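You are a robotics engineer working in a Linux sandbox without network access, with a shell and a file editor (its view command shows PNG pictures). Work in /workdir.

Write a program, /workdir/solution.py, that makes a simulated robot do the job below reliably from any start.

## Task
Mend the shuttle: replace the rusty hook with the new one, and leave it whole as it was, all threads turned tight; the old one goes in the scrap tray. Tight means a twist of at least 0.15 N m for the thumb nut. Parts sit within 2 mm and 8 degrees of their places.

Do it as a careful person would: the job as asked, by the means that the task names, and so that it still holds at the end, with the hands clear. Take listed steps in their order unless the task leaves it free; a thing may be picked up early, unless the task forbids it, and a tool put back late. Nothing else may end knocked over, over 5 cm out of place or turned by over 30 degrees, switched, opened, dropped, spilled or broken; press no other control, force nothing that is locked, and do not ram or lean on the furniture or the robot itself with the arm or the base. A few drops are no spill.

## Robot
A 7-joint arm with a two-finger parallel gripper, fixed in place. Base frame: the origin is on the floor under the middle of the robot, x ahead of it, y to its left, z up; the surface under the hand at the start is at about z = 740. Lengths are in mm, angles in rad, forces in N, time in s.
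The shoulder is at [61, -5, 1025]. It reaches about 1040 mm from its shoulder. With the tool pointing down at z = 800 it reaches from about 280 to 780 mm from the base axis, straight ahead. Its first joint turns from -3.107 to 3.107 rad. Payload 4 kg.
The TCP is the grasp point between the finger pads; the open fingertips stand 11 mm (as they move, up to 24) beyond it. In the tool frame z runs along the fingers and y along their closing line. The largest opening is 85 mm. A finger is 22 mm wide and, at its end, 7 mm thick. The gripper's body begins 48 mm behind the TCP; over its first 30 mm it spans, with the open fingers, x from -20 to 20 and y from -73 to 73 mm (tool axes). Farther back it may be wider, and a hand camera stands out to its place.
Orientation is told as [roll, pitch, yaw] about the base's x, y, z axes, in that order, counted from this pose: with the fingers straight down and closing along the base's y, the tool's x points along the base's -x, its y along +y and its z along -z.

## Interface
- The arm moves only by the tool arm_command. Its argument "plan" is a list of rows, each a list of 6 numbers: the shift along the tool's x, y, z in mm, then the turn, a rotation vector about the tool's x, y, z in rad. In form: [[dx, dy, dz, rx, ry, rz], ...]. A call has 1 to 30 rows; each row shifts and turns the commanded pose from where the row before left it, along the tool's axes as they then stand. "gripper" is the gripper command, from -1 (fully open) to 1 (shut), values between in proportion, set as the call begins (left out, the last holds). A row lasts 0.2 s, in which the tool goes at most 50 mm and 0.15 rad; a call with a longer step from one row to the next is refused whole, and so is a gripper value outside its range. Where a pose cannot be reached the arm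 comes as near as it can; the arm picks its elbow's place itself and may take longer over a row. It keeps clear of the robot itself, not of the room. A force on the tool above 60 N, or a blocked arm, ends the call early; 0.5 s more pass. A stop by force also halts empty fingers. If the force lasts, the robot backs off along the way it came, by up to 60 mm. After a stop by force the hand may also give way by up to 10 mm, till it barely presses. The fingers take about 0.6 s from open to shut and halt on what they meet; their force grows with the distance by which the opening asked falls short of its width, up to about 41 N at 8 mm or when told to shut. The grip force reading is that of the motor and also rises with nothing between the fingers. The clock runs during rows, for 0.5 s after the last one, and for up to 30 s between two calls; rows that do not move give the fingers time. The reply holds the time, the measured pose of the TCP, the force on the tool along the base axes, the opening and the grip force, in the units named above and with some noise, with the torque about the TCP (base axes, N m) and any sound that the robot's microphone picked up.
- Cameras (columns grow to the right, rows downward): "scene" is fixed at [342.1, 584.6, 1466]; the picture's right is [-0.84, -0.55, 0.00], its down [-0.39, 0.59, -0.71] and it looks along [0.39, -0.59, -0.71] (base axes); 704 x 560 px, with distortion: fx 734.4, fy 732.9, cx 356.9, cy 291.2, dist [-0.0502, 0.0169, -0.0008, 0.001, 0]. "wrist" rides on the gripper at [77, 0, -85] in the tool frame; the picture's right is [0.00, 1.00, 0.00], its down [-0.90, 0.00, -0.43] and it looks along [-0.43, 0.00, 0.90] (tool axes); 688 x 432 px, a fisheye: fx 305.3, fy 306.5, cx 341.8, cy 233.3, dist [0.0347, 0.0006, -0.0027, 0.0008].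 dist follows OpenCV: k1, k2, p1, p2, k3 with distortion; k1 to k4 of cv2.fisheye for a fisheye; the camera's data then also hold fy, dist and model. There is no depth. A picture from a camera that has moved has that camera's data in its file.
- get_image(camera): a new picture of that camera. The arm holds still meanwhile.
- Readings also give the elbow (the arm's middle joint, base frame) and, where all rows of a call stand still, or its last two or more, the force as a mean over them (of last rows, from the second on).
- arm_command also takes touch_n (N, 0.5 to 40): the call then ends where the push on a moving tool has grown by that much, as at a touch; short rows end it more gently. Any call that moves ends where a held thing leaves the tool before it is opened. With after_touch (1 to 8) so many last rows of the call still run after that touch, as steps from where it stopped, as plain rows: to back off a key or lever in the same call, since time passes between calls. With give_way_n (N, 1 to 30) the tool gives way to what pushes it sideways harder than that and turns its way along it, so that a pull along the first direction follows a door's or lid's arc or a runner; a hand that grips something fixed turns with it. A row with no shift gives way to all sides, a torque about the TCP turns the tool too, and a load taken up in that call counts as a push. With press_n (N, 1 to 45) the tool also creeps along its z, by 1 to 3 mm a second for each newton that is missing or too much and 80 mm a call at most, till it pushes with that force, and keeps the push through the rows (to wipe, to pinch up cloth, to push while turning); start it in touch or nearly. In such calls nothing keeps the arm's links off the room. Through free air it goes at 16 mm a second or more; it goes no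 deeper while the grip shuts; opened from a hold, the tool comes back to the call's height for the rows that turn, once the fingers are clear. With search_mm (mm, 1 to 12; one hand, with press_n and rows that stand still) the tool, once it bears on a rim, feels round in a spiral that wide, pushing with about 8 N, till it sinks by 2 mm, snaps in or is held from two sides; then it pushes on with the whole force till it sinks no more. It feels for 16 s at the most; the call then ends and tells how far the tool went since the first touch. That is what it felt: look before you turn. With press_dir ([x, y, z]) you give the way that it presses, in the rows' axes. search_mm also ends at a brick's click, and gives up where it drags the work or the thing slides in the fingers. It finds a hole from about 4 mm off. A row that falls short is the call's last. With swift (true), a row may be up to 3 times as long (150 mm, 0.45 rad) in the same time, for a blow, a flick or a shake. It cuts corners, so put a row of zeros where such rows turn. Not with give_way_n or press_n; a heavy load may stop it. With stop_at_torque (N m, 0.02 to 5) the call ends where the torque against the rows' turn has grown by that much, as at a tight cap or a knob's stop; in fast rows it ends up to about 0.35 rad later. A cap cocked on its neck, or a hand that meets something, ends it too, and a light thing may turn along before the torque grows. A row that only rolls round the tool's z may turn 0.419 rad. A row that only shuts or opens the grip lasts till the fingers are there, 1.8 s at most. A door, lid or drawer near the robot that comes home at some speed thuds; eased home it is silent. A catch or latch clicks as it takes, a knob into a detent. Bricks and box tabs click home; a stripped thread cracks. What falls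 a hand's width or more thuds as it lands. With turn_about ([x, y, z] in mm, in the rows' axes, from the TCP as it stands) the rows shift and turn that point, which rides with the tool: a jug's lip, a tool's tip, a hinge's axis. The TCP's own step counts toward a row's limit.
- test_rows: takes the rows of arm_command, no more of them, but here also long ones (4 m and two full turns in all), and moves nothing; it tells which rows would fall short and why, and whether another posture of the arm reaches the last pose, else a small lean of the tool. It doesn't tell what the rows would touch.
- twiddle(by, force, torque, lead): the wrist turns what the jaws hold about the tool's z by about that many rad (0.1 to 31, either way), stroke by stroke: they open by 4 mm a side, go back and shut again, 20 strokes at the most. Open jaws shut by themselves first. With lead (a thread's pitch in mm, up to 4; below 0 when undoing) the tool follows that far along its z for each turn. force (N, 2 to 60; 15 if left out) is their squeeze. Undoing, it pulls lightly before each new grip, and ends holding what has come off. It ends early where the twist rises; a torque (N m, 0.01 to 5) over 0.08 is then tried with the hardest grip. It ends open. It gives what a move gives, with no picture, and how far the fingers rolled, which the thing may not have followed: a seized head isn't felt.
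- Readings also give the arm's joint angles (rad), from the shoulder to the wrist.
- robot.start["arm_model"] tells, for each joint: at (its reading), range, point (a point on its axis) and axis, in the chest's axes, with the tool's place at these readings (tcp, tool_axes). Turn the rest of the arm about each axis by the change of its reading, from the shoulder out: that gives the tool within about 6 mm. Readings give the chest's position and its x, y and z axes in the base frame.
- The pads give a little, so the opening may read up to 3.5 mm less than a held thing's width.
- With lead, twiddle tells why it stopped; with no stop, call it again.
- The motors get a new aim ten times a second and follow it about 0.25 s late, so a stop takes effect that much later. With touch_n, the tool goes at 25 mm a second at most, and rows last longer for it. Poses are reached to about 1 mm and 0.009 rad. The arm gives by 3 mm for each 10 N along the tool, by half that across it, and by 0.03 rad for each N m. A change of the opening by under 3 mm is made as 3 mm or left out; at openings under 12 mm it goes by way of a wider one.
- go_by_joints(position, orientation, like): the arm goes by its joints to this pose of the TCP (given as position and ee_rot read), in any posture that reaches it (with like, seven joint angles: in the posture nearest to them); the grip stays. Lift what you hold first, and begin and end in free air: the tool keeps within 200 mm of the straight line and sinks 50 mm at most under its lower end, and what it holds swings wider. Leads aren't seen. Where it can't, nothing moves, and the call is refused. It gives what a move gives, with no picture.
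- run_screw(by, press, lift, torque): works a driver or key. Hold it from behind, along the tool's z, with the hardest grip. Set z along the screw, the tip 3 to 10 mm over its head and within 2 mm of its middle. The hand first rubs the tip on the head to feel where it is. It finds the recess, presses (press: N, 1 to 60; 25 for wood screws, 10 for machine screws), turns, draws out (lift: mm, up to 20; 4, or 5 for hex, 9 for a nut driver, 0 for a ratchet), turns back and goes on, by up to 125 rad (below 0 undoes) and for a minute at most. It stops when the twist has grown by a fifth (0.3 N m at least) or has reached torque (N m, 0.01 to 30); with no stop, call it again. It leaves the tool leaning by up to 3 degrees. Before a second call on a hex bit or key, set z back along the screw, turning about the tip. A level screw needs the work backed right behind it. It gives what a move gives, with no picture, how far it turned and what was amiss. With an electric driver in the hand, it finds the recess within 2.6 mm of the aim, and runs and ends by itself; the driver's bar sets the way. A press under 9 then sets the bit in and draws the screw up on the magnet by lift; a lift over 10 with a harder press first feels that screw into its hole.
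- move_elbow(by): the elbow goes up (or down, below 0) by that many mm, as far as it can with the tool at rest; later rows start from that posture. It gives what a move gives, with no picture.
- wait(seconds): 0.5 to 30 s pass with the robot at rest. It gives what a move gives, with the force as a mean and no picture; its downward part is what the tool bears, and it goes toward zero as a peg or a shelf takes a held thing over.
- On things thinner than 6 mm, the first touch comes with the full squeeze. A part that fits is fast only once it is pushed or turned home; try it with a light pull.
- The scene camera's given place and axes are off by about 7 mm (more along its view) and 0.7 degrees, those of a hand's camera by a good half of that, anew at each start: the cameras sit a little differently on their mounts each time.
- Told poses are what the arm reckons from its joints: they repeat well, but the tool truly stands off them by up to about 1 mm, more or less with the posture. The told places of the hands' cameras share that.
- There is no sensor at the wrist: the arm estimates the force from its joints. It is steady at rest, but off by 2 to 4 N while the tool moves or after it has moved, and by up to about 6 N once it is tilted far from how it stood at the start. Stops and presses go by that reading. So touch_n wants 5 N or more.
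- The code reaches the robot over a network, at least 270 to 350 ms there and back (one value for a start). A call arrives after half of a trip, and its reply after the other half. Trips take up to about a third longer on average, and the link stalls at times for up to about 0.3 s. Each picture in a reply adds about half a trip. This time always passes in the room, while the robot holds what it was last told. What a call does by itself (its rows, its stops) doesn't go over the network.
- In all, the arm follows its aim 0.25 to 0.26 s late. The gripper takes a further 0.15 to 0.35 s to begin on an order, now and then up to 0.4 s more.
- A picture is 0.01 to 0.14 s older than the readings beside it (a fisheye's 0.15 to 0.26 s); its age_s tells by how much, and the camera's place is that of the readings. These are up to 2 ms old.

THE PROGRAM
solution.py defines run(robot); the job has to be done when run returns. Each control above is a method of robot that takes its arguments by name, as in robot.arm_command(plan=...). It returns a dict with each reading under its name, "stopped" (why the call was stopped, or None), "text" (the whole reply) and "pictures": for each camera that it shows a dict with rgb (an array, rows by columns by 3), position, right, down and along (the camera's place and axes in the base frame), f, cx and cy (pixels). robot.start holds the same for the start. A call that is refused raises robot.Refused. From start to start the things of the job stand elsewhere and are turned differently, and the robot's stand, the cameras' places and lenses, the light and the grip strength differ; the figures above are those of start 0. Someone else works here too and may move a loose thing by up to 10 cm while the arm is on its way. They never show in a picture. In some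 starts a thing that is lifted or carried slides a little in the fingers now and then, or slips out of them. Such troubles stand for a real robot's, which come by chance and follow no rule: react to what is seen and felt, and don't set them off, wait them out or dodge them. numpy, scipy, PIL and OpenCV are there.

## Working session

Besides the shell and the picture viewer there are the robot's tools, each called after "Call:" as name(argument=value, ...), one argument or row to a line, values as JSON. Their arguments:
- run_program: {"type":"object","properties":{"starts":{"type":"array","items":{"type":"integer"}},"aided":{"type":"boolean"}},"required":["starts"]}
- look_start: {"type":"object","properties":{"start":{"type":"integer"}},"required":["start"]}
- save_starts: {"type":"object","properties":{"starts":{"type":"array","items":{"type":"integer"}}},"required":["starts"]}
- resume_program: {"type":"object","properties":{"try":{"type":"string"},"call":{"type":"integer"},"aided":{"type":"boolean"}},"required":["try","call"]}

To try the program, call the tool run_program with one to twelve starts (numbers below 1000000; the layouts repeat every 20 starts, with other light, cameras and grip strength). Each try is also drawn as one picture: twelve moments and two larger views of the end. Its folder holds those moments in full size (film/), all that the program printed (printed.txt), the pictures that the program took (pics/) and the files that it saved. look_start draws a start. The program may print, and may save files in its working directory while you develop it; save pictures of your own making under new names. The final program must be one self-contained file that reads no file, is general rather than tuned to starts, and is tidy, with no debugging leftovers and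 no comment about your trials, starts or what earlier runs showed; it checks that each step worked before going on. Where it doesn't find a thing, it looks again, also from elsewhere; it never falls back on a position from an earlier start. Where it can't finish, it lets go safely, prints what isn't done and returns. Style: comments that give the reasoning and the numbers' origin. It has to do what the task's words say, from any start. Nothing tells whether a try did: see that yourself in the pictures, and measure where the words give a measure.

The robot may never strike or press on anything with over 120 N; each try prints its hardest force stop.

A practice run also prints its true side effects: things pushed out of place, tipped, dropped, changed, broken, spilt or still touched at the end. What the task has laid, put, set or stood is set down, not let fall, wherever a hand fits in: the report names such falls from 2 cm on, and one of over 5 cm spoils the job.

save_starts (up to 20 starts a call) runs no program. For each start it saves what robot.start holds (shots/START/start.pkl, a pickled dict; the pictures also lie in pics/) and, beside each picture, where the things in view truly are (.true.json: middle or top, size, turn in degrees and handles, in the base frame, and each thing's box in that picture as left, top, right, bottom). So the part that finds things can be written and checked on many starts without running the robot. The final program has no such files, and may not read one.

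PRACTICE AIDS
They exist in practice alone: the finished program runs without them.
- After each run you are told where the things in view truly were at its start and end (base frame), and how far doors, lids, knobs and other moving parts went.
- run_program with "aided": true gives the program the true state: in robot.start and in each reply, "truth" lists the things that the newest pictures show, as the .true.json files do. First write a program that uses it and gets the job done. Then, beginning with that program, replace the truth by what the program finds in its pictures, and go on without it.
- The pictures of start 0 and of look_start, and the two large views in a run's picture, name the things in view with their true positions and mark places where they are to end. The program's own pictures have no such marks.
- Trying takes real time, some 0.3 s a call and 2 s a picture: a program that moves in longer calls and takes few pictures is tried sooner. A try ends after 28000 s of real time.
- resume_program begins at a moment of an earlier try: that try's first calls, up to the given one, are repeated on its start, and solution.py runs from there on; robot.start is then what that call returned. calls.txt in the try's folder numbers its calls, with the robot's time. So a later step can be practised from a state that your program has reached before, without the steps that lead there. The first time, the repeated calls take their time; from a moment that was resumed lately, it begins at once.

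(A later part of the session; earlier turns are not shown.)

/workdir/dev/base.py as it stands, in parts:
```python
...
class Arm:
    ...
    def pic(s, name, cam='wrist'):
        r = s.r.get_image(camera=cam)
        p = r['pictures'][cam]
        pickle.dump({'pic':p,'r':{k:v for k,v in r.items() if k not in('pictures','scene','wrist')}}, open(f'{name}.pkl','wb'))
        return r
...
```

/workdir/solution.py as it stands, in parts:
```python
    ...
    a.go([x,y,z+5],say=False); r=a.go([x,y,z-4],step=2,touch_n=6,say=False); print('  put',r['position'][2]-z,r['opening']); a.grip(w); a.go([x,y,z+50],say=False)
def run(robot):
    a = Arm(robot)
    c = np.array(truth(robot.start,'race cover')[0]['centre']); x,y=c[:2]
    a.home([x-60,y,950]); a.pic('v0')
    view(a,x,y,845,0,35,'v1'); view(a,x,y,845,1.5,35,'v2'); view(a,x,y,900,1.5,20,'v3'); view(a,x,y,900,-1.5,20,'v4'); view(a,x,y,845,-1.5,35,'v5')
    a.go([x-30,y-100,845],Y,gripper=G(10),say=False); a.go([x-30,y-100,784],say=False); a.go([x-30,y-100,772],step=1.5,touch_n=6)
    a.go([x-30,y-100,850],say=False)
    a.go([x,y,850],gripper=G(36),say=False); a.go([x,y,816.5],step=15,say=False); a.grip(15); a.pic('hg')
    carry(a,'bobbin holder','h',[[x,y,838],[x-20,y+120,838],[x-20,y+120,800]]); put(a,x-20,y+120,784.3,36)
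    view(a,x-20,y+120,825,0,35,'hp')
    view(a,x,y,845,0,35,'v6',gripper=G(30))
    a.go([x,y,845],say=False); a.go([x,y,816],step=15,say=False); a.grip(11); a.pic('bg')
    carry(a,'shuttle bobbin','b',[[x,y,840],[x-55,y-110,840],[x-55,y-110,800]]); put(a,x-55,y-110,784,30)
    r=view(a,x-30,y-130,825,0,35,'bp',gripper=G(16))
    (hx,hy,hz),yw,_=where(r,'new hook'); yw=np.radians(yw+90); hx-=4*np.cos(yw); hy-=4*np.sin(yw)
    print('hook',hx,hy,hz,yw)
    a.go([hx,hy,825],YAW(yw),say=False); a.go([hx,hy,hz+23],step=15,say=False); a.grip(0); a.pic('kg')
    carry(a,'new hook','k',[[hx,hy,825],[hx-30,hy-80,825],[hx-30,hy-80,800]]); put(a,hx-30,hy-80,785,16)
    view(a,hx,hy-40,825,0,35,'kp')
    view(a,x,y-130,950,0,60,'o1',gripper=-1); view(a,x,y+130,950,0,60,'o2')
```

Call:
run_program(
  starts=[0,2,4,5,8,10,13,14,17,19,23,26],
  aided=true,
)

```text
start 0: the program crashed; ended at 40 s after 22 calls; force stops 0; side effects: sr case is still touched; picture: runs/010_start0/film.png
truly, at the start (base frame, mm): new hook middle [704.0, -95.0, 770.0], turned -90.0 degrees; race cover middle [708.0, 55.0, 792.0], turned -90.0 degrees; bobbin holder middle [715.0, 55.0, 793.0], turned -90.0 degrees; thumb nut middle [708.0, 105.0, 797.0], turned -90.0 degrees; thumb nut middle [708.0, 5.0, 797.0], turned -90.0 degrees; rusty hook middle [712.0, 55.0, 788.0], turned -90.0 degrees; scrap top [710.0, 280.0, 757.0], turned -90.0 degrees; shuttle race middle [708.0, 55.0, 776.0], turned -90.0 degrees
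truly, at the end (base frame, mm): new hook middle [704.0, -95.0, 770.0], turned -90.0 degrees; shuttle bobbin middle [708.0, 55.0, 791.0], turned -90.0 degrees; race cover middle [708.0, 55.0, 792.0], turned -90.0 degrees; bobbin holder middle [715.0, 55.0, 813.0], turned -90.0 degrees; thumb nut middle [708.0, 105.0, 797.0], turned -90.0 degrees; thumb nut middle [708.0, 5.0, 797.0], turned -90.0 degrees; rusty hook middle [712.0, 55.0, 788.0], turned -90.0 degrees; scrap top [710.0, 280.0, 757.0], turned -90.0 degrees; shuttle race middle [708.0, 55.0, 776.0], turned -90.0 degrees; shuttle repair board middle [770.0, 55.0, 750.0], turned -90.0 degrees; scrap tray middle [710.0, 280.0, 764.0], turned -90.0 degrees; shuttle leaflet middle [1041.0, 50.0, 873.0], turned -90.0 degrees
t: 9.0 | p: [647.7, 54.5, 950.2] | r: [0.0, -0.002, -3.141] | F: [0.5, 0.0, 0.9] | M: [-0.35, -0.04, 0.18] | w: 85.1 | gf: 0.1
GO [678. -45. 772.] {'touch_n': 6} stopped in row 9: the force on the tool changed by as much as was asked; the commanded pose now lies on the row's line, as far along as the tool got t: 31.1 | p: [678.2, -45.4, 777.9] | r: [0.0, 0.002, -3.14] | F: [-0.3, -0.6, 3.4] | M: [-0.17, 0.19, 0.09] | w: 10.4 | gf: 0.1 | stopped in row 9: the force on the tool changed by as much as was asked; the commanded pose now lies on the row's line, as far along as the tool got
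CMD {'gripper': 0.6470588235294117} None t: 36.6 | p: [707.7, 55.4, 816.3] | r: [-0.002, -0.003, -3.141] | F: [0.2, -0.4, 1.5] | M: [-0.23, -0.14, -0.02] | w: 24.3 | gf: 32.9
  carry h 39.0 [708.0, 54.8, 836.8] 24.3 None []
Traceback (most recent call last):
  File "solution.py", line 105, in run
    carry(a,'bobbin holder','h',[[x,y,838],[x-20,y+120,838],[x-20,y+120,800]]); put(a,x-20,y+120,784.3,36)
    ~~~~~^^^^^^^^^^^^^^^^^^^^^^^^^^^^^^^^^^^^^^^^^^^^^^^^^^^^^^^^^^^^^^^^^^^^^
  File "solution.py", line 94, in carry
    r=a.pic(f'{tag}{i}'); w=where(r,name); print('   in hand',w and (np.array(w[0])-r['position'],w[1:]))
                                                                                    ~^^^^^^^^^^^^
KeyError: 'position'

start 2: the program crashed; ended at 37 s after 22 calls; force stops 0; side effects: sr case is still touched; picture: runs/010_start2/film.png
truly, at the start (base frame, mm): new hook middle [654.0, 5.0, 770.0], turned -90.0 degrees; race cover middle [658.0, 155.0, 792.0], turned -90.0 degrees; bobbin holder middle [665.0, 155.0, 793.0], turned -90.0 degrees; thumb nut middle [658.0, 205.0, 797.0], turned -90.0 degrees; thumb nut middle [658.0, 105.0, 797.0], turned -90.0 degrees; rusty hook middle [662.0, 155.0, 788.0], turned -90.0 degrees; scrap top [660.0, 380.0, 757.0], turned -90.0 degrees
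truly, at the end (base frame, mm): new hook middle [654.0, 5.0, 770.0], turned -90.0 degrees; shuttle bobbin middle [657.0, 155.0, 791.0], turned -90.0 degrees; race cover middle [658.0, 155.0, 792.0], turned -90.0 degrees; bobbin holder middle [664.0, 155.0, 815.0], turned -90.0 degrees; thumb nut middle [658.0, 205.0, 797.0], turned -90.0 degrees; thumb nut middle [658.0, 105.0, 797.0], turned -90.0 degrees; rusty hook middle [662.0, 155.0, 788.0], turned -90.0 degrees; scrap top [660.0, 380.0, 757.0], turned -90.0 degrees; shuttle race middle [658.0, 155.0, 776.0], turned -90.0 degrees; shuttle repair board middle [720.0, 155.0, 750.0], turned -90.0 degrees; scrap tray middle [660.0, 380.0, 764.0], turned -90.0 degrees; shuttle leaflet middle [984.0, 130.0, 873.0], turned -89.0 degrees
t: 7.5 | p: [598.0, 155.0, 950.4] | r: [0.0, 0.0, -3.138] | F: [-0.9, 0.1, 0.1] | M: [-0.04, -0.11, -0.03] | w: 85.1 | gf: 0.0
GO [628.  55. 772.] {'touch_n': 6} stopped in row 8: the force on the tool changed by as much as was asked; the commanded pose now lies on the row's line, as far along as the tool got t: 29.2 | p: [627.7, 54.7, 777.3] | r: [0.0, -0.002, -3.14] | F: [-2.0, 0.2, 0.4] | M: [0.03, -0.23, -0.03] | w: 9.9 | gf: 0.1 | stopped in row 8: the force on the tool changed by as much as was asked; the commanded pose now lies on the row's line, as far along as the tool got
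CMD {'gripper': 0.6470588235294117} None t: 35.1 | p: [658.3, 155.3, 816.4] | r: [0.0, 0.0, 3.14] | F: [-0.7, -0.3, 0.4] | M: [0.06, 0.0, 0.0] | w: 24.3 | gf: 27.0
  carry h 36.7 [657.6, 155.1, 837.6] 24.3 None []
Traceback (most recent call last):
  File "solution.py", line 105, in run
    carry(a,'bobbin holder','h',[[x,y,838],[x-20,y+120,838],[x-20,y+120,800]]); put(a,x-20,y+120,784.3,36)
    ~~~~~^^^^^^^^^^^^^^^^^^^^^^^^^^^^^^^^^^^^^^^^^^^^^^^^^^^^^^^^^^^^^^^^^^^^^
  File "solution.py", line 94, in carry
    r=a.pic(f'{tag}{i}'); w=where(r,name); print('   in hand',w and (np.array(w[0])-r['position'],w[1:]))
                                                                                    ~^^^^^^^^^^^^
KeyError: 'position'

start 4: the program crashed; ended at 39 s after 22 calls; force stops 0; side effects: sr case is still touched; picture: runs/010_start4/film.png
truly, at the start (base frame, mm): new hook middle [654.0, -145.0, 770.0], turned -90.0 degrees; race cover middle [658.0, 5.0, 792.0], turned -90.0 degrees; bobbin holder middle [665.0, 5.0, 793.0], turned -90.0 degrees; thumb nut middle [658.0, 55.0, 797.0], turned -90.0 degrees; thumb nut middle [658.0, -45.0, 797.0], turned -90.0 degrees; rusty hook middle [662.0, 5.0, 788.0], turned -90.0 degrees; scrap top [660.0, 230.0, 757.0], turned -90.0 degrees; shuttle race middle [658.0, 5.0, 776.0], turned -90.0 degrees; shuttle repair board middle [720.0, 5.0, 750.0], turned -90.0 degrees; scrap tray middle [660.0, 230.0, 764.0], turned -90.0 degrees
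truly, at the end (base frame, mm): new hook middle [654.0, -145.0, 770.0], turned -90.0 degrees; shuttle bobbin middle [657.0, 5.0, 791.0], turned -90.0 degrees; race cover middle [658.0, 5.0, 792.0], turned -90.0 degrees; bobbin holder middle [665.0, 5.0, 814.0], turned -90.0 degrees; thumb nut middle [658.0, 55.0, 797.0], turned -90.0 degrees; thumb nut middle [658.0, -45.0, 797.0], turned -90.0 degrees; rusty hook middle [661.0, 5.0, 788.0], turned -90.0 degrees; scrap top [660.0, 230.0, 757.0], turned -90.0 degrees; shuttle race middle [658.0, 5.0, 776.0], turned -90.0 degrees; shuttle repair board middle [720.0, 5.0, 750.0], turned -90.0 degrees; scrap tray middle [660.0, 230.0, 764.0], turned -90.0 degrees; shuttle leaflet middle [995.0, -26.0, 873.0], turned -90.0 degrees
t: 7.4 | p: [597.8, 4.9, 950.6] | r: [-0.005, 0.002, 3.142] | F: [-1.1, -0.9, 0.3] | M: [0.13, -0.2, 0.11] | w: 85.1 | gf: 0.0
GO [628. -95. 772.] {'touch_n': 6} stopped in row 8: the force on the tool changed by as much as was asked; the commanded pose now lies on the row's line, as far along as the tool got t: 30.1 | p: [627.6, -94.7, 777.3] | r: [0.002, -0.002, 3.14] | F: [-0.4, 0.2, 1.9] | M: [0.07, -0.05, 0.06] | w: 9.6 | gf: 0.0 | stopped in row 8: the force on the tool changed by as much as was asked; the commanded pose now lies on the row's line, as far along as the tool got
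CMD {'gripper': 0.6470588235294117} None t: 36.3 | p: [658.2, 4.6, 816.8] | r: [-0.002, -0.004, 3.138] | F: [0.3, 0.9, 0.3] | M: [-0.12, -0.01, 0.11] | w: 24.4 | gf: 33.0
  carry h 38.0 [657.9, 4.7, 838.4] 24.4 None []
Traceback (most recent call last):
  File "solution.py", line 105, in run
    carry(a,'bobbin holder','h',[[x,y,838],[x-20,y+120,838],[x-20,y+120,800]]); put(a,x-20,y+120,784.3,36)
    ~~~~~^^^^^^^^^^^^^^^^^^^^^^^^^^^^^^^^^^^^^^^^^^^^^^^^^^^^^^^^^^^^^^^^^^^^^
  File "solution.py", line 94, in carry
    r=a.pic(f'{tag}{i}'); w=where(r,name); print('   in hand',w and (np.array(w[0])-r['position'],w[1:]))
                                                                                    ~^^^^^^^^^^^^
KeyError: 'position'

start 5: the program crashed; ended at 38 s after 22 calls; force stops 0; side effects: sr case is still touched; picture: runs/010_start5/film.png
truly, at the start (base frame, mm): new hook middle [604.0, -45.0, 770.0], turned -90.0 degrees; race cover middle [608.0, 105.0, 792.0], turned -90.0 degrees; bobbin holder middle [615.0, 105.0, 793.0], turned -90.0 degrees; thumb nut middle [608.0, 155.0, 797.0], turned -90.0 degrees; thumb nut middle [608.0, 55.0, 797.0], turned -90.0 degrees; rusty hook middle [612.0, 105.0, 788.0], turned -90.0 degrees; scrap top [610.0, 330.0, 757.0], turned -90.0 degrees; shuttle race middle [608.0, 105.0, 776.0], turned -90.0 degrees; scrap tray middle [610.0, 330.0, 764.0], turned -90.0 degrees; shuttle repair board middle [670.0, 105.0, 750.0], turned -90.0 degrees
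truly, at the end (base frame, mm): new hook middle [604.0, -45.0, 770.0], turned -90.0 degrees; shuttle bobbin middle [607.0, 105.0, 791.0], turned -90.0 degrees; race cover middle [608.0, 105.0, 792.0], turned -90.0 degrees; bobbin holder middle [615.0, 105.0, 814.0], turned -90.0 degrees; thumb nut middle [608.0, 155.0, 797.0], turned -90.0 degrees; thumb nut middle [608.0, 55.0, 797.0], turned -90.0 degrees; rusty hook middle [612.0, 105.0, 788.0], turned -90.0 degrees; scrap top [610.0, 330.0, 757.0], turned -90.0 degrees; shuttle race middle [608.0, 105.0, 776.0], turned -90.0 degrees; shuttle repair board middle [670.0, 105.0, 750.0], turned -90.0 degrees; scrap tray middle [610.0, 330.0, 764.0], turned -90.0 degrees; shuttle leaflet middle [930.0, 105.0, 873.0], turned -90.0 degrees
t: 8.8 | p: [548.0, 105.3, 949.8] | r: [0.0, -0.004, -3.14] | F: [-0.7, 1.5, -0.9] | M: [-0.27, 0.02, 0.06] | w: 85.3 | gf: 0.0
GO [578.   5. 772.] {'touch_n': 6} stopped in row 9: the force on the tool changed by as much as was asked; the commanded pose now lies on the row's line, as far along as the tool got t: 30.7 | p: [578.2, 4.8, 776.9] | r: [0.002, 0.002, 3.141] | F: [-1.2, -0.8, 0.8] | M: [0.19, -0.03, 0.17] | w: 10.5 | gf: 0.0 | stopped in row 9: the force on the tool changed by as much as was asked; the commanded pose now lies on the row's line, as far along as the tool got
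CMD {'gripper': 0.6470588235294117} None t: 36.2 | p: [608.1, 105.5, 816.8] | r: [0.002, -0.004, -3.141] | F: [-0.9, -0.5, 0.2] | M: [0.03, -0.07, 0.15] | w: 24.4 | gf: 24.5
  carry h 37.6 [607.4, 104.6, 837.1] 24.4 None []
Traceback (most recent call last):
  File "solution.py", line 105, in run
    carry(a,'bobbin holder','h',[[x,y,838],[x-20,y+120,838],[x-20,y+120,800]]); put(a,x-20,y+120,784.3,36)
    ~~~~~^^^^^^^^^^^^^^^^^^^^^^^^^^^^^^^^^^^^^^^^^^^^^^^^^^^^^^^^^^^^^^^^^^^^^
  File "solution.py", line 94, in carry
    r=a.pic(f'{tag}{i}'); w=where(r,name); print('   in hand',w and (np.array(w[0])-r['position'],w[1:]))
                                                                                    ~^^^^^^^^^^^^
KeyError: 'position'

start 8: the program crashed; ended at 39 s after 22 calls; force stops 0; side effects: sr case is still touched; picture: runs/010_start8/film.png
truly, at the start (base frame, mm): new hook middle [704.0, -45.0, 770.0], turned -90.0 degrees; race cover middle [708.0, 105.0, 792.0], turned -90.0 degrees; bobbin holder middle [715.0, 105.0, 793.0], turned -90.0 degrees; thumb nut middle [708.0, 155.0, 797.0], turned -90.0 degrees; thumb nut middle [708.0, 55.0, 797.0], turned -90.0 degrees; rusty hook middle [712.0, 105.0, 788.0], turned -90.0 degrees; scrap top [710.0, 330.0, 757.0], turned -90.0 degrees
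truly, at the end (base frame, mm): new hook middle [704.0, -45.0, 770.0], turned -90.0 degrees; shuttle bobbin middle [707.0, 105.0, 791.0], turned -90.0 degrees; race cover middle [708.0, 105.0, 792.0], turned -90.0 degrees; bobbin holder middle [715.0, 105.0, 815.0], turned -90.0 degrees; thumb nut middle [708.0, 155.0, 797.0], turned -90.0 degrees; thumb nut middle [708.0, 55.0, 797.0], turned -90.0 degrees; rusty hook middle [712.0, 105.0, 788.0], turned -90.0 degrees; scrap top [710.0, 330.0, 757.0], turned -90.0 degrees; shuttle race middle [708.0, 105.0, 776.0], turned -90.0 degrees; shuttle repair board middle [770.0, 105.0, 750.0], turned -90.0 degrees; scrap tray middle [710.0, 330.0, 764.0], turned -90.0 degrees; shuttle leaflet middle [1030.0, 105.0, 873.0], turned -90.0 degrees
t: 7.5 | p: [647.7, 104.7, 949.9] | r: [-0.002, -0.002, 3.141] | F: [0.6, -0.5, -0.2] | M: [0.17, -0.06, 0.12] | w: 85.2 | gf: 0.0
GO [678.   5. 772.] {'touch_n': 6} stopped in row 9: the force on the tool changed by as much as was asked; the commanded pose now lies on the row's line, as far along as the tool got t: 31.0 | p: [677.9, 4.9, 777.2] | r: [0.004, 0.0, 3.138] | F: [0.1, -0.4, -0.8] | M: [0.09, 0.05, 0.05] | w: 9.3 | gf: 0.1 | stopped in row 9: the force on the tool changed by as much as was asked; the commanded pose now lies on the row's line, as far along as the tool got
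CMD {'gripper': 0.6470588235294117} None t: 36.9 | p: [708.2, 105.1, 816.1] | r: [0.0, -0.002, 3.138] | F: [2.1, -0.1, -1.0] | M: [0.1, 0.34, 0.05] | w: 24.5 | gf: 29.1
  carry h 38.5 [707.8, 104.8, 837.2] 24.5 None []
Traceback (most recent call last):
  File "solution.py", line 105, in run
    carry(a,'bobbin holder','h',[[x,y,838],[x-20,y+120,838],[x-20,y+120,800]]); put(a,x-20,y+120,784.3,36)
    ~~~~~^^^^^^^^^^^^^^^^^^^^^^^^^^^^^^^^^^^^^^^^^^^^^^^^^^^^^^^^^^^^^^^^^^^^^
  File "solution.py", line 94, in carry
    r=a.pic(f'{tag}{i}'); w=where(r,name); print('   in hand',w and (np.array(w[0])-r['position'],w[1:]))
                                                                                    ~^^^^^^^^^^^^
KeyError: 'position'

start 10: the program crashed; ended at 39 s after 22 calls; force stops 0; side effects: sr case is still touched; picture: runs/010_start10/film.png
truly, at the start (base frame, mm): new hook middle [754.0, -195.0, 770.0], turned -90.0 degrees; race cover middle [758.0, -45.0, 792.0], turned -90.0 degrees; bobbin holder middle [765.0, -45.0, 793.0], turned -90.0 degrees; thumb nut middle [758.0, 5.0, 797.0], turned -90.0 degrees; thumb nut middle [758.0, -95.0, 797.0], turned -90.0 degrees; rusty hook middle [762.0, -45.0, 788.0], turned -90.0 degrees; scrap top [760.0, 180.0, 757.0], turned -90.0 degrees; shuttle race middle [758.0, -45.0, 776.0], turned -90.0 degrees
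truly, at the end (base frame, mm): new hook middle [754.0, -195.0, 770.0], turned -90.0 degrees; shuttle bobbin middle [757.0, -45.0, 791.0], turned -90.0 degrees; race cover middle [758.0, -45.0, 792.0], turned -90.0 degrees; bobbin holder middle [765.0, -45.0, 814.0], turned -90.0 degrees; thumb nut middle [758.0, 5.0, 797.0], turned -90.0 degrees; thumb nut middle [758.0, -95.0, 797.0], turned -90.0 degrees; rusty hook middle [762.0, -45.0, 788.0], turned -90.0 degrees; scrap top [760.0, 180.0, 757.0], turned -90.0 degrees; shuttle race middle [758.0, -45.0, 776.0], turned -90.0 degrees; shuttle repair board middle [820.0, -45.0, 750.0], turned -90.0 degrees; scrap tray middle [760.0, 180.0, 764.0], turned -90.0 degrees; shuttle leaflet middle [1086.0, -47.0, 873.0], turned -90.0 degrees
t: 8.3 | p: [697.7, -45.1, 949.8] | r: [0.0, 0.002, 3.138] | F: [-0.5, 0.1, 1.7] | M: [-0.12, -0.11, -0.09] | w: 85.1 | gf: 0.0
GO [ 728. -145.  772.] {'touch_n': 6} stopped in row 8: the force on the tool changed by as much as was asked; the commanded pose now lies on the row's line, as far along as the tool got t: 30.8 | p: [727.8, -145.4, 777.0] | r: [0.0, 0.0, -3.142] | F: [-0.7, -0.5, 2.0] | M: [-0.1, -0.16, -0.15] | w: 9.1 | gf: 0.0 | stopped in row 8: the force on the tool changed by as much as was asked; the commanded pose now lies on the row's line, as far along as the tool got
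CMD {'gripper': 0.6470588235294117} None t: 36.5 | p: [757.8, -44.7, 817.0] | r: [0.0, 0.0, -3.142] | F: [0.4, -0.5, 0.5] | M: [0.05, 0.15, -0.33] | w: 24.3 | gf: 27.8
  carry h 38.3 [758.2, -45.4, 838.2] 24.3 None []
Traceback (most recent call last):
  File "solution.py", line 105, in run
    carry(a,'bobbin holder','h',[[x,y,838],[x-20,y+120,838],[x-20,y+120,800]]); put(a,x-20,y+120,784.3,36)
    ~~~~~^^^^^^^^^^^^^^^^^^^^^^^^^^^^^^^^^^^^^^^^^^^^^^^^^^^^^^^^^^^^^^^^^^^^^
  File "solution.py", line 94, in carry
    r=a.pic(f'{tag}{i}'); w=where(r,name); print('   in hand',w and (np.array(w[0])-r['position'],w[1:]))
                                                                                    ~^^^^^^^^^^^^
KeyError: 'position'

start 13: the program crashed; ended at 39 s after 22 calls; force stops 0; side effects: sr case is still touched; picture: runs/010_start13/film.png
truly, at the start (base frame, mm): new hook middle [704.0, -95.0, 770.0], turned -90.0 degrees; race cover middle [708.0, 55.0, 792.0], turned -90.0 degrees; bobbin holder middle [715.0, 55.0, 793.0], turned -90.0 degrees; thumb nut middle [708.0, 105.0, 797.0], turned -90.0 degrees; thumb nut middle [708.0, 5.0, 797.0], turned -90.0 degrees; rusty hook middle [712.0, 55.0, 788.0], turned -90.0 degrees; scrap top [710.0, 280.0, 757.0], turned -90.0 degrees
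truly, at the end (base frame, mm): new hook middle [704.0, -95.0, 770.0], turned -90.0 degrees; shuttle bobbin middle [707.0, 55.0, 791.0], turned -90.0 degrees; race cover middle [708.0, 55.0, 792.0], turned -90.0 degrees; bobbin holder middle [715.0, 55.0, 815.0], turned -90.0 degrees; thumb nut middle [708.0, 105.0, 797.0], turned -90.0 degrees; thumb nut middle [708.0, 5.0, 797.0], turned -90.0 degrees; rusty hook middle [712.0, 55.0, 788.0], turned -90.0 degrees; scrap top [710.0, 280.0, 757.0], turned -90.0 degrees; shuttle race middle [708.0, 55.0, 776.0], turned -90.0 degrees; shuttle repair board middle [770.0, 55.0, 750.0], turned -90.0 degrees; scrap tray middle [710.0, 280.0, 764.0], turned -90.0 degrees; shuttle leaflet middle [1043.0, 57.0, 873.0], turned -90.0 degrees
t: 7.8 | p: [648.1, 54.6, 949.7] | r: [-0.003, 0.0, 3.14] | F: [0.2, 1.8, -0.2] | M: [-0.09, 0.03, 0.25] | w: 85.1 | gf: 0.2
GO [678. -45. 772.] {'touch_n': 6} stopped in row 9: the force on the tool changed by as much as was asked; the commanded pose now lies on the row's line, as far along as the tool got t: 31.1 | p: [677.8, -45.5, 777.0] | r: [0.0, -0.002, -3.138] | F: [-1.0, 1.3, 1.4] | M: [0.02, -0.04, 0.11] | w: 9.9 | gf: 0.2 | stopped in row 9: the force on the tool changed by as much as was asked; the commanded pose now lies on the row's line, as far along as the tool got
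CMD {'gripper': 0.6470588235294117} None t: 37.0 | p: [707.8, 54.3, 816.0] | r: [0.002, 0.0, -3.14] | F: [-1.0, 0.3, -0.1] | M: [-0.16, 0.0, 0.04] | w: 24.4 | gf: 23.0
  carry h 38.5 [707.5, 54.6, 837.5] 24.4 None []
Traceback (most recent call last):
  File "solution.py", line 105, in run
    carry(a,'bobbin holder','h',[[x,y,838],[x-20,y+120,838],[x-20,y+120,800]]); put(a,x-20,y+120,784.3,36)
    ~~~~~^^^^^^^^^^^^^^^^^^^^^^^^^^^^^^^^^^^^^^^^^^^^^^^^^^^^^^^^^^^^^^^^^^^^^
  File "solution.py", line 94, in carry
    r=a.pic(f'{tag}{i}'); w=where(r,name); print('   in hand',w and (np.array(w[0])-r['position'],w[1:]))
                                                                                    ~^^^^^^^^^^^^
KeyError: 'position'

start 14: the program crashed; ended at 37 s after 22 calls; force stops 0; side effects: sr case is still touched; picture: runs/010_start14/film.png
truly, at the start (base frame, mm): new hook middle [554.0, -95.0, 770.0], turned -90.0 degrees; race cover middle [558.0, 55.0, 792.0], turned -90.0 degrees; bobbin holder middle [565.0, 55.0, 793.0], turned -90.0 degrees; thumb nut middle [558.0, 105.0, 797.0], turned -90.0 degrees; thumb nut middle [558.0, 5.0, 797.0], turned -90.0 degrees; rusty hook middle [562.0, 55.0, 788.0], turned -90.0 degrees; scrap top [560.0, 280.0, 757.0], turned -90.0 degrees; scrap tray middle [560.0, 280.0, 764.0], turned -90.0 degrees
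truly, at the end (base frame, mm): new hook middle [554.0, -95.0, 770.0], turned -90.0 degrees; shuttle bobbin middle [558.0, 55.0, 791.0], turned -90.0 degrees; race cover middle [558.0, 55.0, 792.0], turned -90.0 degrees; bobbin holder middle [566.0, 55.0, 815.0], turned -90.0 degrees; thumb nut middle [558.0, 105.0, 797.0], turned -90.0 degrees; thumb nut middle [558.0, 5.0, 797.0], turned -90.0 degrees; rusty hook middle [562.0, 55.0, 788.0], turned -90.0 degrees; scrap top [560.0, 280.0, 757.0], turned -90.0 degrees; shuttle race middle [558.0, 55.0, 776.0], turned -90.0 degrees; shuttle repair board middle [620.0, 55.0, 750.0], turned -90.0 degrees; scrap tray middle [560.0, 280.0, 764.0], turned -90.0 degrees; shuttle leaflet middle [889.0, 38.0, 873.0], turned -92.0 degrees
t: 7.7 | p: [497.8, 55.3, 950.2] | r: [-0.002, -0.005, -3.138] | F: [-1.1, 0.8, -0.8] | M: [-0.16, -0.03, 0.09] | w: 85.1 | gf: 0.1
GO [528. -45. 772.] {'touch_n': 6} stopped in row 7: the force on the tool changed by as much as was asked; the commanded pose now lies on the row's line, as far along as the tool got t: 29.1 | p: [528.0, -45.7, 777.5] | r: [-0.002, -0.002, 3.141] | F: [0.9, 0.6, 0.8] | M: [-0.1, 0.27, 0.1] | w: 9.5 | gf: 0.0 | stopped in row 7: the force on the tool changed by as much as was asked; the commanded pose now lies on the row's line, as far along as the tool got
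CMD {'gripper': 0.6470588235294117} None t: 34.8 | p: [557.6, 54.8, 816.1] | r: [-0.002, 0.0, 3.14] | F: [0.6, -0.5, -0.9] | M: [-0.02, 0.28, -0.09] | w: 24.5 | gf: 32.0
  carry h 36.3 [558.3, 55.2, 837.3] 24.5 None []
Traceback (most recent call last):
  File "solution.py", line 105, in run
    carry(a,'bobbin holder','h',[[x,y,838],[x-20,y+120,838],[x-20,y+120,800]]); put(a,x-20,y+120,784.3,36)
    ~~~~~^^^^^^^^^^^^^^^^^^^^^^^^^^^^^^^^^^^^^^^^^^^^^^^^^^^^^^^^^^^^^^^^^^^^^
  File "solution.py", line 94, in carry
    r=a.pic(f'{tag}{i}'); w=where(r,name); print('   in hand',w and (np.array(w[0])-r['position'],w[1:]))
                                                                                    ~^^^^^^^^^^^^
KeyError: 'position'

start 17: the program crashed; ended at 37 s after 22 calls; force stops 0; side effects: sr case is still touched; picture: runs/010_start17/film.png
truly, at the start (base frame, mm): new hook middle [604.0, -95.0, 770.0], turned -90.0 degrees; race cover middle [608.0, 55.0, 792.0], turned -90.0 degrees; bobbin holder middle [615.0, 55.0, 793.0], turned -90.0 degrees; thumb nut middle [608.0, 105.0, 797.0], turned -90.0 degrees; thumb nut middle [608.0, 5.0, 797.0], turned -90.0 degrees; rusty hook middle [612.0, 55.0, 788.0], turned -90.0 degrees; scrap top [610.0, 280.0, 757.0], turned -90.0 degrees
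truly, at the end (base frame, mm): new hook middle [604.0, -95.0, 770.0], turned -90.0 degrees; shuttle bobbin middle [608.0, 55.0, 791.0], turned -90.0 degrees; race cover middle [608.0, 55.0, 792.0], turned -90.0 degrees; bobbin holder middle [615.0, 55.0, 815.0], turned -90.0 degrees; thumb nut middle [608.0, 105.0, 797.0], turned -90.0 degrees; thumb nut middle [608.0, 5.0, 797.0], turned -90.0 degrees; rusty hook middle [612.0, 55.0, 788.0], turned -90.0 degrees; scrap top [610.0, 280.0, 757.0], turned -90.0 degrees; shuttle race middle [608.0, 55.0, 776.0], turned -90.0 degrees; shuttle repair board middle [670.0, 55.0, 750.0], turned -90.0 degrees; scrap tray middle [610.0, 280.0, 764.0], turned -90.0 degrees; shuttle leaflet middle [934.0, 46.0, 873.0], turned -91.0 degrees
t: 6.9 | p: [547.9, 55.3, 950.3] | r: [0.003, 0.0, 3.14] | F: [-0.5, -0.8, -0.5] | M: [0.16, -0.25, -0.16] | w: 85.0 | gf: 0.2
GO [578. -45. 772.] {'touch_n': 6} stopped in row 8: the force on the tool changed by as much as was asked; the commanded pose now lies on the row's line, as far along as the tool got t: 29.2 | p: [577.5, -45.6, 776.5] | r: [0.0, 0.0, 3.142] | F: [-0.3, 0.2, 0.6] | M: [-0.05, 0.0, 0.07] | w: 10.1 | gf: 0.1 | stopped in row 8: the force on the tool changed by as much as was asked; the commanded pose now lies on the row's line, as far along as the tool got
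CMD {'gripper': 0.6470588235294117} None t: 34.8 | p: [607.2, 55.1, 816.3] | r: [-0.002, -0.002, -3.142] | F: [0.0, -0.3, -0.1] | M: [0.2, -0.16, 0.0] | w: 24.5 | gf: 29.1
  carry h 36.4 [607.6, 55.0, 838.9] 24.5 None []
Traceback (most recent call last):
  File "solution.py", line 105, in run
    carry(a,'bobbin holder','h',[[x,y,838],[x-20,y+120,838],[x-20,y+120,800]]); put(a,x-20,y+120,784.3,36)
    ~~~~~^^^^^^^^^^^^^^^^^^^^^^^^^^^^^^^^^^^^^^^^^^^^^^^^^^^^^^^^^^^^^^^^^^^^^
  File "solution.py", line 94, in carry
    r=a.pic(f'{tag}{i}'); w=where(r,name); print('   in hand',w and (np.array(w[0])-r['position'],w[1:]))
                                                                                    ~^^^^^^^^^^^^
KeyError: 'position'

start 19: the program crashed; ended at 38 s after 22 calls; force stops 0; side effects: sr case is still touched; picture: runs/010_start19/film.png
truly, at the start (base frame, mm): new hook middle [604.0, -145.0, 770.0], turned -90.0 degrees; race cover middle [608.0, 5.0, 792.0], turned -90.0 degrees; bobbin holder middle [615.0, 5.0, 793.0], turned -90.0 degrees; thumb nut middle [608.0, 55.0, 797.0], turned -90.0 degrees; thumb nut middle [608.0, -45.0, 797.0], turned -90.0 degrees; rusty hook middle [612.0, 5.0, 788.0], turned -90.0 degrees; scrap top [610.0, 230.0, 757.0], turned -90.0 degrees; scrap tray middle [610.0, 230.0, 764.0], turned -90.0 degrees
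truly, at the end (base frame, mm): new hook middle [604.0, -145.0, 770.0], turned -90.0 degrees; shuttle bobbin middle [608.0, 5.0, 791.0], turned -89.0 degrees; race cover middle [608.0, 5.0, 792.0], turned -90.0 degrees; bobbin holder middle [615.0, 5.0, 814.0], turned -90.0 degrees; thumb nut middle [608.0, 55.0, 797.0], turned -90.0 degrees; thumb nut middle [608.0, -45.0, 797.0], turned -90.0 degrees; rusty hook middle [612.0, 5.0, 788.0], turned -90.0 degrees; scrap top [610.0, 230.0, 757.0], turned -90.0 degrees; shuttle race middle [608.0, 5.0, 776.0], turned -90.0 degrees; shuttle repair board middle [670.0, 5.0, 750.0], turned -90.0 degrees; scrap tray middle [610.0, 230.0, 764.0], turned -90.0 degrees; shuttle leaflet middle [930.0, 5.0, 873.0], turned -90.0 degrees
t: 7.8 | p: [547.9, 4.9, 950.4] | r: [0.002, -0.004, -3.14] | F: [0.7, 0.4, 0.3] | M: [-0.34, 0.22, 0.04] | w: 85.1 | gf: 0.2
GO [578. -95. 772.] {'touch_n': 6} stopped in row 8: the force on the tool changed by as much as was asked; the commanded pose now lies on the row's line, as far along as the tool got t: 30.0 | p: [577.8, -95.3, 777.5] | r: [0.002, 0.0, 3.14] | F: [0.6, 0.7, 0.7] | M: [0.06, 0.11, -0.21] | w: 10.0 | gf: 0.1 | stopped in row 8: the force on the tool changed by as much as was asked; the commanded pose now lies on the row's line, as far along as the tool got
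CMD {'gripper': 0.6470588235294117} None t: 35.9 | p: [607.5, 5.8, 816.5] | r: [-0.004, 0.0, 3.14] | F: [0.7, -0.1, 0.6] | M: [0.09, 0.18, 0.06] | w: 24.4 | gf: 26.1
  carry h 37.5 [608.5, 5.1, 838.2] 24.4 None []
Traceback (most recent call last):
  File "solution.py", line 105, in run
    carry(a,'bobbin holder','h',[[x,y,838],[x-20,y+120,838],[x-20,y+120,800]]); put(a,x-20,y+120,784.3,36)
    ~~~~~^^^^^^^^^^^^^^^^^^^^^^^^^^^^^^^^^^^^^^^^^^^^^^^^^^^^^^^^^^^^^^^^^^^^^
  File "solution.py", line 94, in carry
    r=a.pic(f'{tag}{i}'); w=where(r,name); print('   in hand',w and (np.array(w[0])-r['position'],w[1:]))
                                                                                    ~^^^^^^^^^^^^
KeyError: 'position'

start 23: the program crashed; ended at 38 s after 22 calls; force stops 0; side effects: sr case is still touched; picture: runs/010_start23/film.png
truly, at the start (base frame, mm): new hook middle [654.0, -95.0, 770.0], turned -90.0 degrees; race cover middle [658.0, 55.0, 792.0], turned -90.0 degrees; bobbin holder middle [665.0, 55.0, 793.0], turned -90.0 degrees; thumb nut middle [658.0, 105.0, 797.0], turned -90.0 degrees; thumb nut middle [658.0, 5.0, 797.0], turned -90.0 degrees; rusty hook middle [662.0, 55.0, 788.0], turned -90.0 degrees; scrap top [660.0, 280.0, 757.0], turned -90.0 degrees
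truly, at the end (base frame, mm): new hook middle [654.0, -95.0, 770.0], turned -90.0 degrees; shuttle bobbin middle [657.0, 55.0, 791.0], turned -91.0 degrees; race cover middle [658.0, 55.0, 792.0], turned -90.0 degrees; bobbin holder middle [665.0, 54.0, 814.0], turned -90.0 degrees; thumb nut middle [658.0, 105.0, 797.0], turned -90.0 degrees; thumb nut middle [658.0, 5.0, 797.0], turned -90.0 degrees; rusty hook middle [662.0, 55.0, 788.0], turned -90.0 degrees; scrap top [660.0, 280.0, 757.0], turned -90.0 degrees; shuttle race middle [658.0, 55.0, 776.0], turned -90.0 degrees; shuttle repair board middle [720.0, 55.0, 750.0], turned -90.0 degrees; scrap tray middle [660.0, 280.0, 764.0], turned -90.0 degrees; shuttle leaflet middle [980.0, 55.0, 873.0], turned -90.0 degrees
t: 7.3 | p: [597.9, 54.7, 949.9] | r: [0.0, 0.0, -3.14] | F: [-2.2, 1.9, -1.1] | M: [-0.25, -0.21, 0.09] | w: 85.2 | gf: 0.1
GO [628. -45. 772.] {'touch_n': 6} stopped in row 8: the force on the tool changed by as much as was asked; the commanded pose now lies on the row's line, as far along as the tool got t: 30.5 | p: [628.0, -45.2, 777.1] | r: [0.002, 0.0, 3.138] | F: [-0.1, -0.3, 1.6] | M: [0.01, -0.04, -0.01] | w: 9.2 | gf: 0.0 | stopped in row 8: the force on the tool changed by as much as was asked; the commanded pose now lies on the row's line, as far along as the tool got
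CMD {'gripper': 0.6470588235294117} None t: 36.0 | p: [658.2, 55.0, 816.5] | r: [-0.002, 0.0, 3.137] | F: [-0.4, -0.7, -0.9] | M: [0.03, -0.14, 0.14] | w: 24.4 | gf: 23.7
  carry h 37.4 [657.4, 55.0, 837.6] 24.4 None []
Traceback (most recent call last):
  File "solution.py", line 105, in run
    carry(a,'bobbin holder','h',[[x,y,838],[x-20,y+120,838],[x-20,y+120,800]]); put(a,x-20,y+120,784.3,36)
    ~~~~~^^^^^^^^^^^^^^^^^^^^^^^^^^^^^^^^^^^^^^^^^^^^^^^^^^^^^^^^^^^^^^^^^^^^^
  File "solution.py", line 94, in carry
    r=a.pic(f'{tag}{i}'); w=where(r,name); print('   in hand',w and (np.array(w[0])-r['position'],w[1:]))
                                                                                    ~^^^^^^^^^^^^
KeyError: 'position'

start 26: the program crashed; ended at 38 s after 22 calls; force stops 0; side effects: sr case is still touched; picture: runs/010_start26/film.png
truly, at the start (base frame, mm): new hook middle [654.0, -95.0, 770.0], turned -90.0 degrees; race cover middle [658.0, 55.0, 792.0], turned -90.0 degrees; bobbin holder middle [665.0, 55.0, 793.0], turned -90.0 degrees; thumb nut middle [658.0, 105.0, 797.0], turned -90.0 degrees; thumb nut middle [658.0, 5.0, 797.0], turned -90.0 degrees; rusty hook middle [662.0, 55.0, 788.0], turned -90.0 degrees; scrap top [660.0, 280.0, 757.0], turned -90.0 degrees
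truly, at the end (base frame, mm): new hook middle [654.0, -95.0, 770.0], turned -90.0 degrees; shuttle bobbin middle [657.0, 55.0, 791.0], turned -90.0 degrees; race cover middle [658.0, 55.0, 792.0], turned -90.0 degrees; bobbin holder middle [664.0, 55.0, 814.0], turned -90.0 degrees; thumb nut middle [658.0, 105.0, 797.0], turned -90.0 degrees; thumb nut middle [658.0, 5.0, 797.0], turned -90.0 degrees; rusty hook middle [661.0, 55.0, 788.0], turned -90.0 degrees; scrap top [660.0, 280.0, 757.0], turned -90.0 degrees; shuttle race middle [658.0, 55.0, 776.0], turned -90.0 degrees; shuttle repair board middle [720.0, 55.0, 750.0], turned -90.0 degrees; scrap tray middle [660.0, 280.0, 764.0], turned -90.0 degrees; shuttle leaflet middle [984.0, 62.0, 873.0], turned -89.0 degrees
t: 7.3 | p: [598.4, 55.4, 950.0] | r: [0.004, 0.003, -3.14] | F: [-0.3, 1.9, -0.8] | M: [-0.41, -0.07, 0.05] | w: 85.1 | gf: 0.3
GO [628. -45. 772.] {'touch_n': 6} stopped in row 9: the force on the tool changed by as much as was asked; the commanded pose now lies on the row's line, as far along as the tool got t: 30.3 | p: [628.3, -45.6, 776.5] | r: [0.002, -0.002, -3.14] | F: [-2.0, -0.1, 0.2] | M: [-0.14, -0.13, -0.02] | w: 9.7 | gf: 0.0 | stopped in row 9: the force on the tool changed by as much as was asked; the commanded pose now lies on the row's line, as far along as the tool got
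CMD {'gripper': 0.6470588235294117} None t: 36.0 | p: [658.8, 55.1, 816.3] | r: [-0.005, 0.005, 3.14] | F: [0.5, 0.1, -1.4] | M: [-0.18, 0.06, -0.02] | w: 24.4 | gf: 38.2
  carry h 37.6 [657.8, 54.9, 837.9] 24.4 None []
Traceback (most recent call last):
  File "solution.py", line 105, in run
    carry(a,'bobbin holder','h',[[x,y,838],[x-20,y+120,838],[x-20,y+120,800]]); put(a,x-20,y+120,784.3,36)
    ~~~~~^^^^^^^^^^^^^^^^^^^^^^^^^^^^^^^^^^^^^^^^^^^^^^^^^^^^^^^^^^^^^^^^^^^^^
  File "solution.py", line 94, in carry
    r=a.pic(f'{tag}{i}'); w=where(r,name); print('   in hand',w and (np.array(w[0])-r['position'],w[1:]))
                                                                                    ~^^^^^^^^^^^^
KeyError: 'position'
```

```bash
cd /workdir; ls runs
```

```text
002_start2
003_start1
004_start1
005_start1
006_start1
007_start1
008_start1
009_start1
010_start0
010_start10
010_start13
010_start14
010_start17
010_start19
010_start2
010_start23
010_start26
010_start4
010_start5
010_start8
```

```bash
cd /workdir; python3 -c "
import pickle
d=pickle.load(open('runs/010_start0/v1.pkl','rb')); print({k:v for k,v in d['r'].items() if k!='truth'}); print({k:v for k,v in d['pic'].items() if k!='rgb'})"
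sed -i "s/np.array(w\[0\])-r\['position'\]/np.array(w[0])-a.last['position']/" solution.py
sed -i "s/pickle.dump({'pic':p,/pickle.dump({'last':{k:v for k,v in s.last.items() if k in ('position','ee_rot','opening')},'pic':p,/" solution.py dev/base.py
sed -i "s/^def run(robot):/def run(robot):\n    import sys; sys.stdout=open('log.txt','w',buffering=1)/" solution.py
```

```text
{'stopped': None, 'text': 'taken', 'taken': ''}
{'position': array([749.2,  55.1, 929.4]), 'right': array([ 1.5e-03, -1.0e+00, -1.0e-04]), 'down': array([-0.9021, -0.0014,  0.4314]), 'along': array([-4.314e-01, -5.000e-04, -9.021e-01]), 'f': 305.3, 'cx': 341.8, 'cy': 233.3, 'fy': 306.5, 'dist': array([ 0.0347,  0.0006, -0.0027,  0.0008]), 'model': 'fisheye', 'age_s': 0.217}
```

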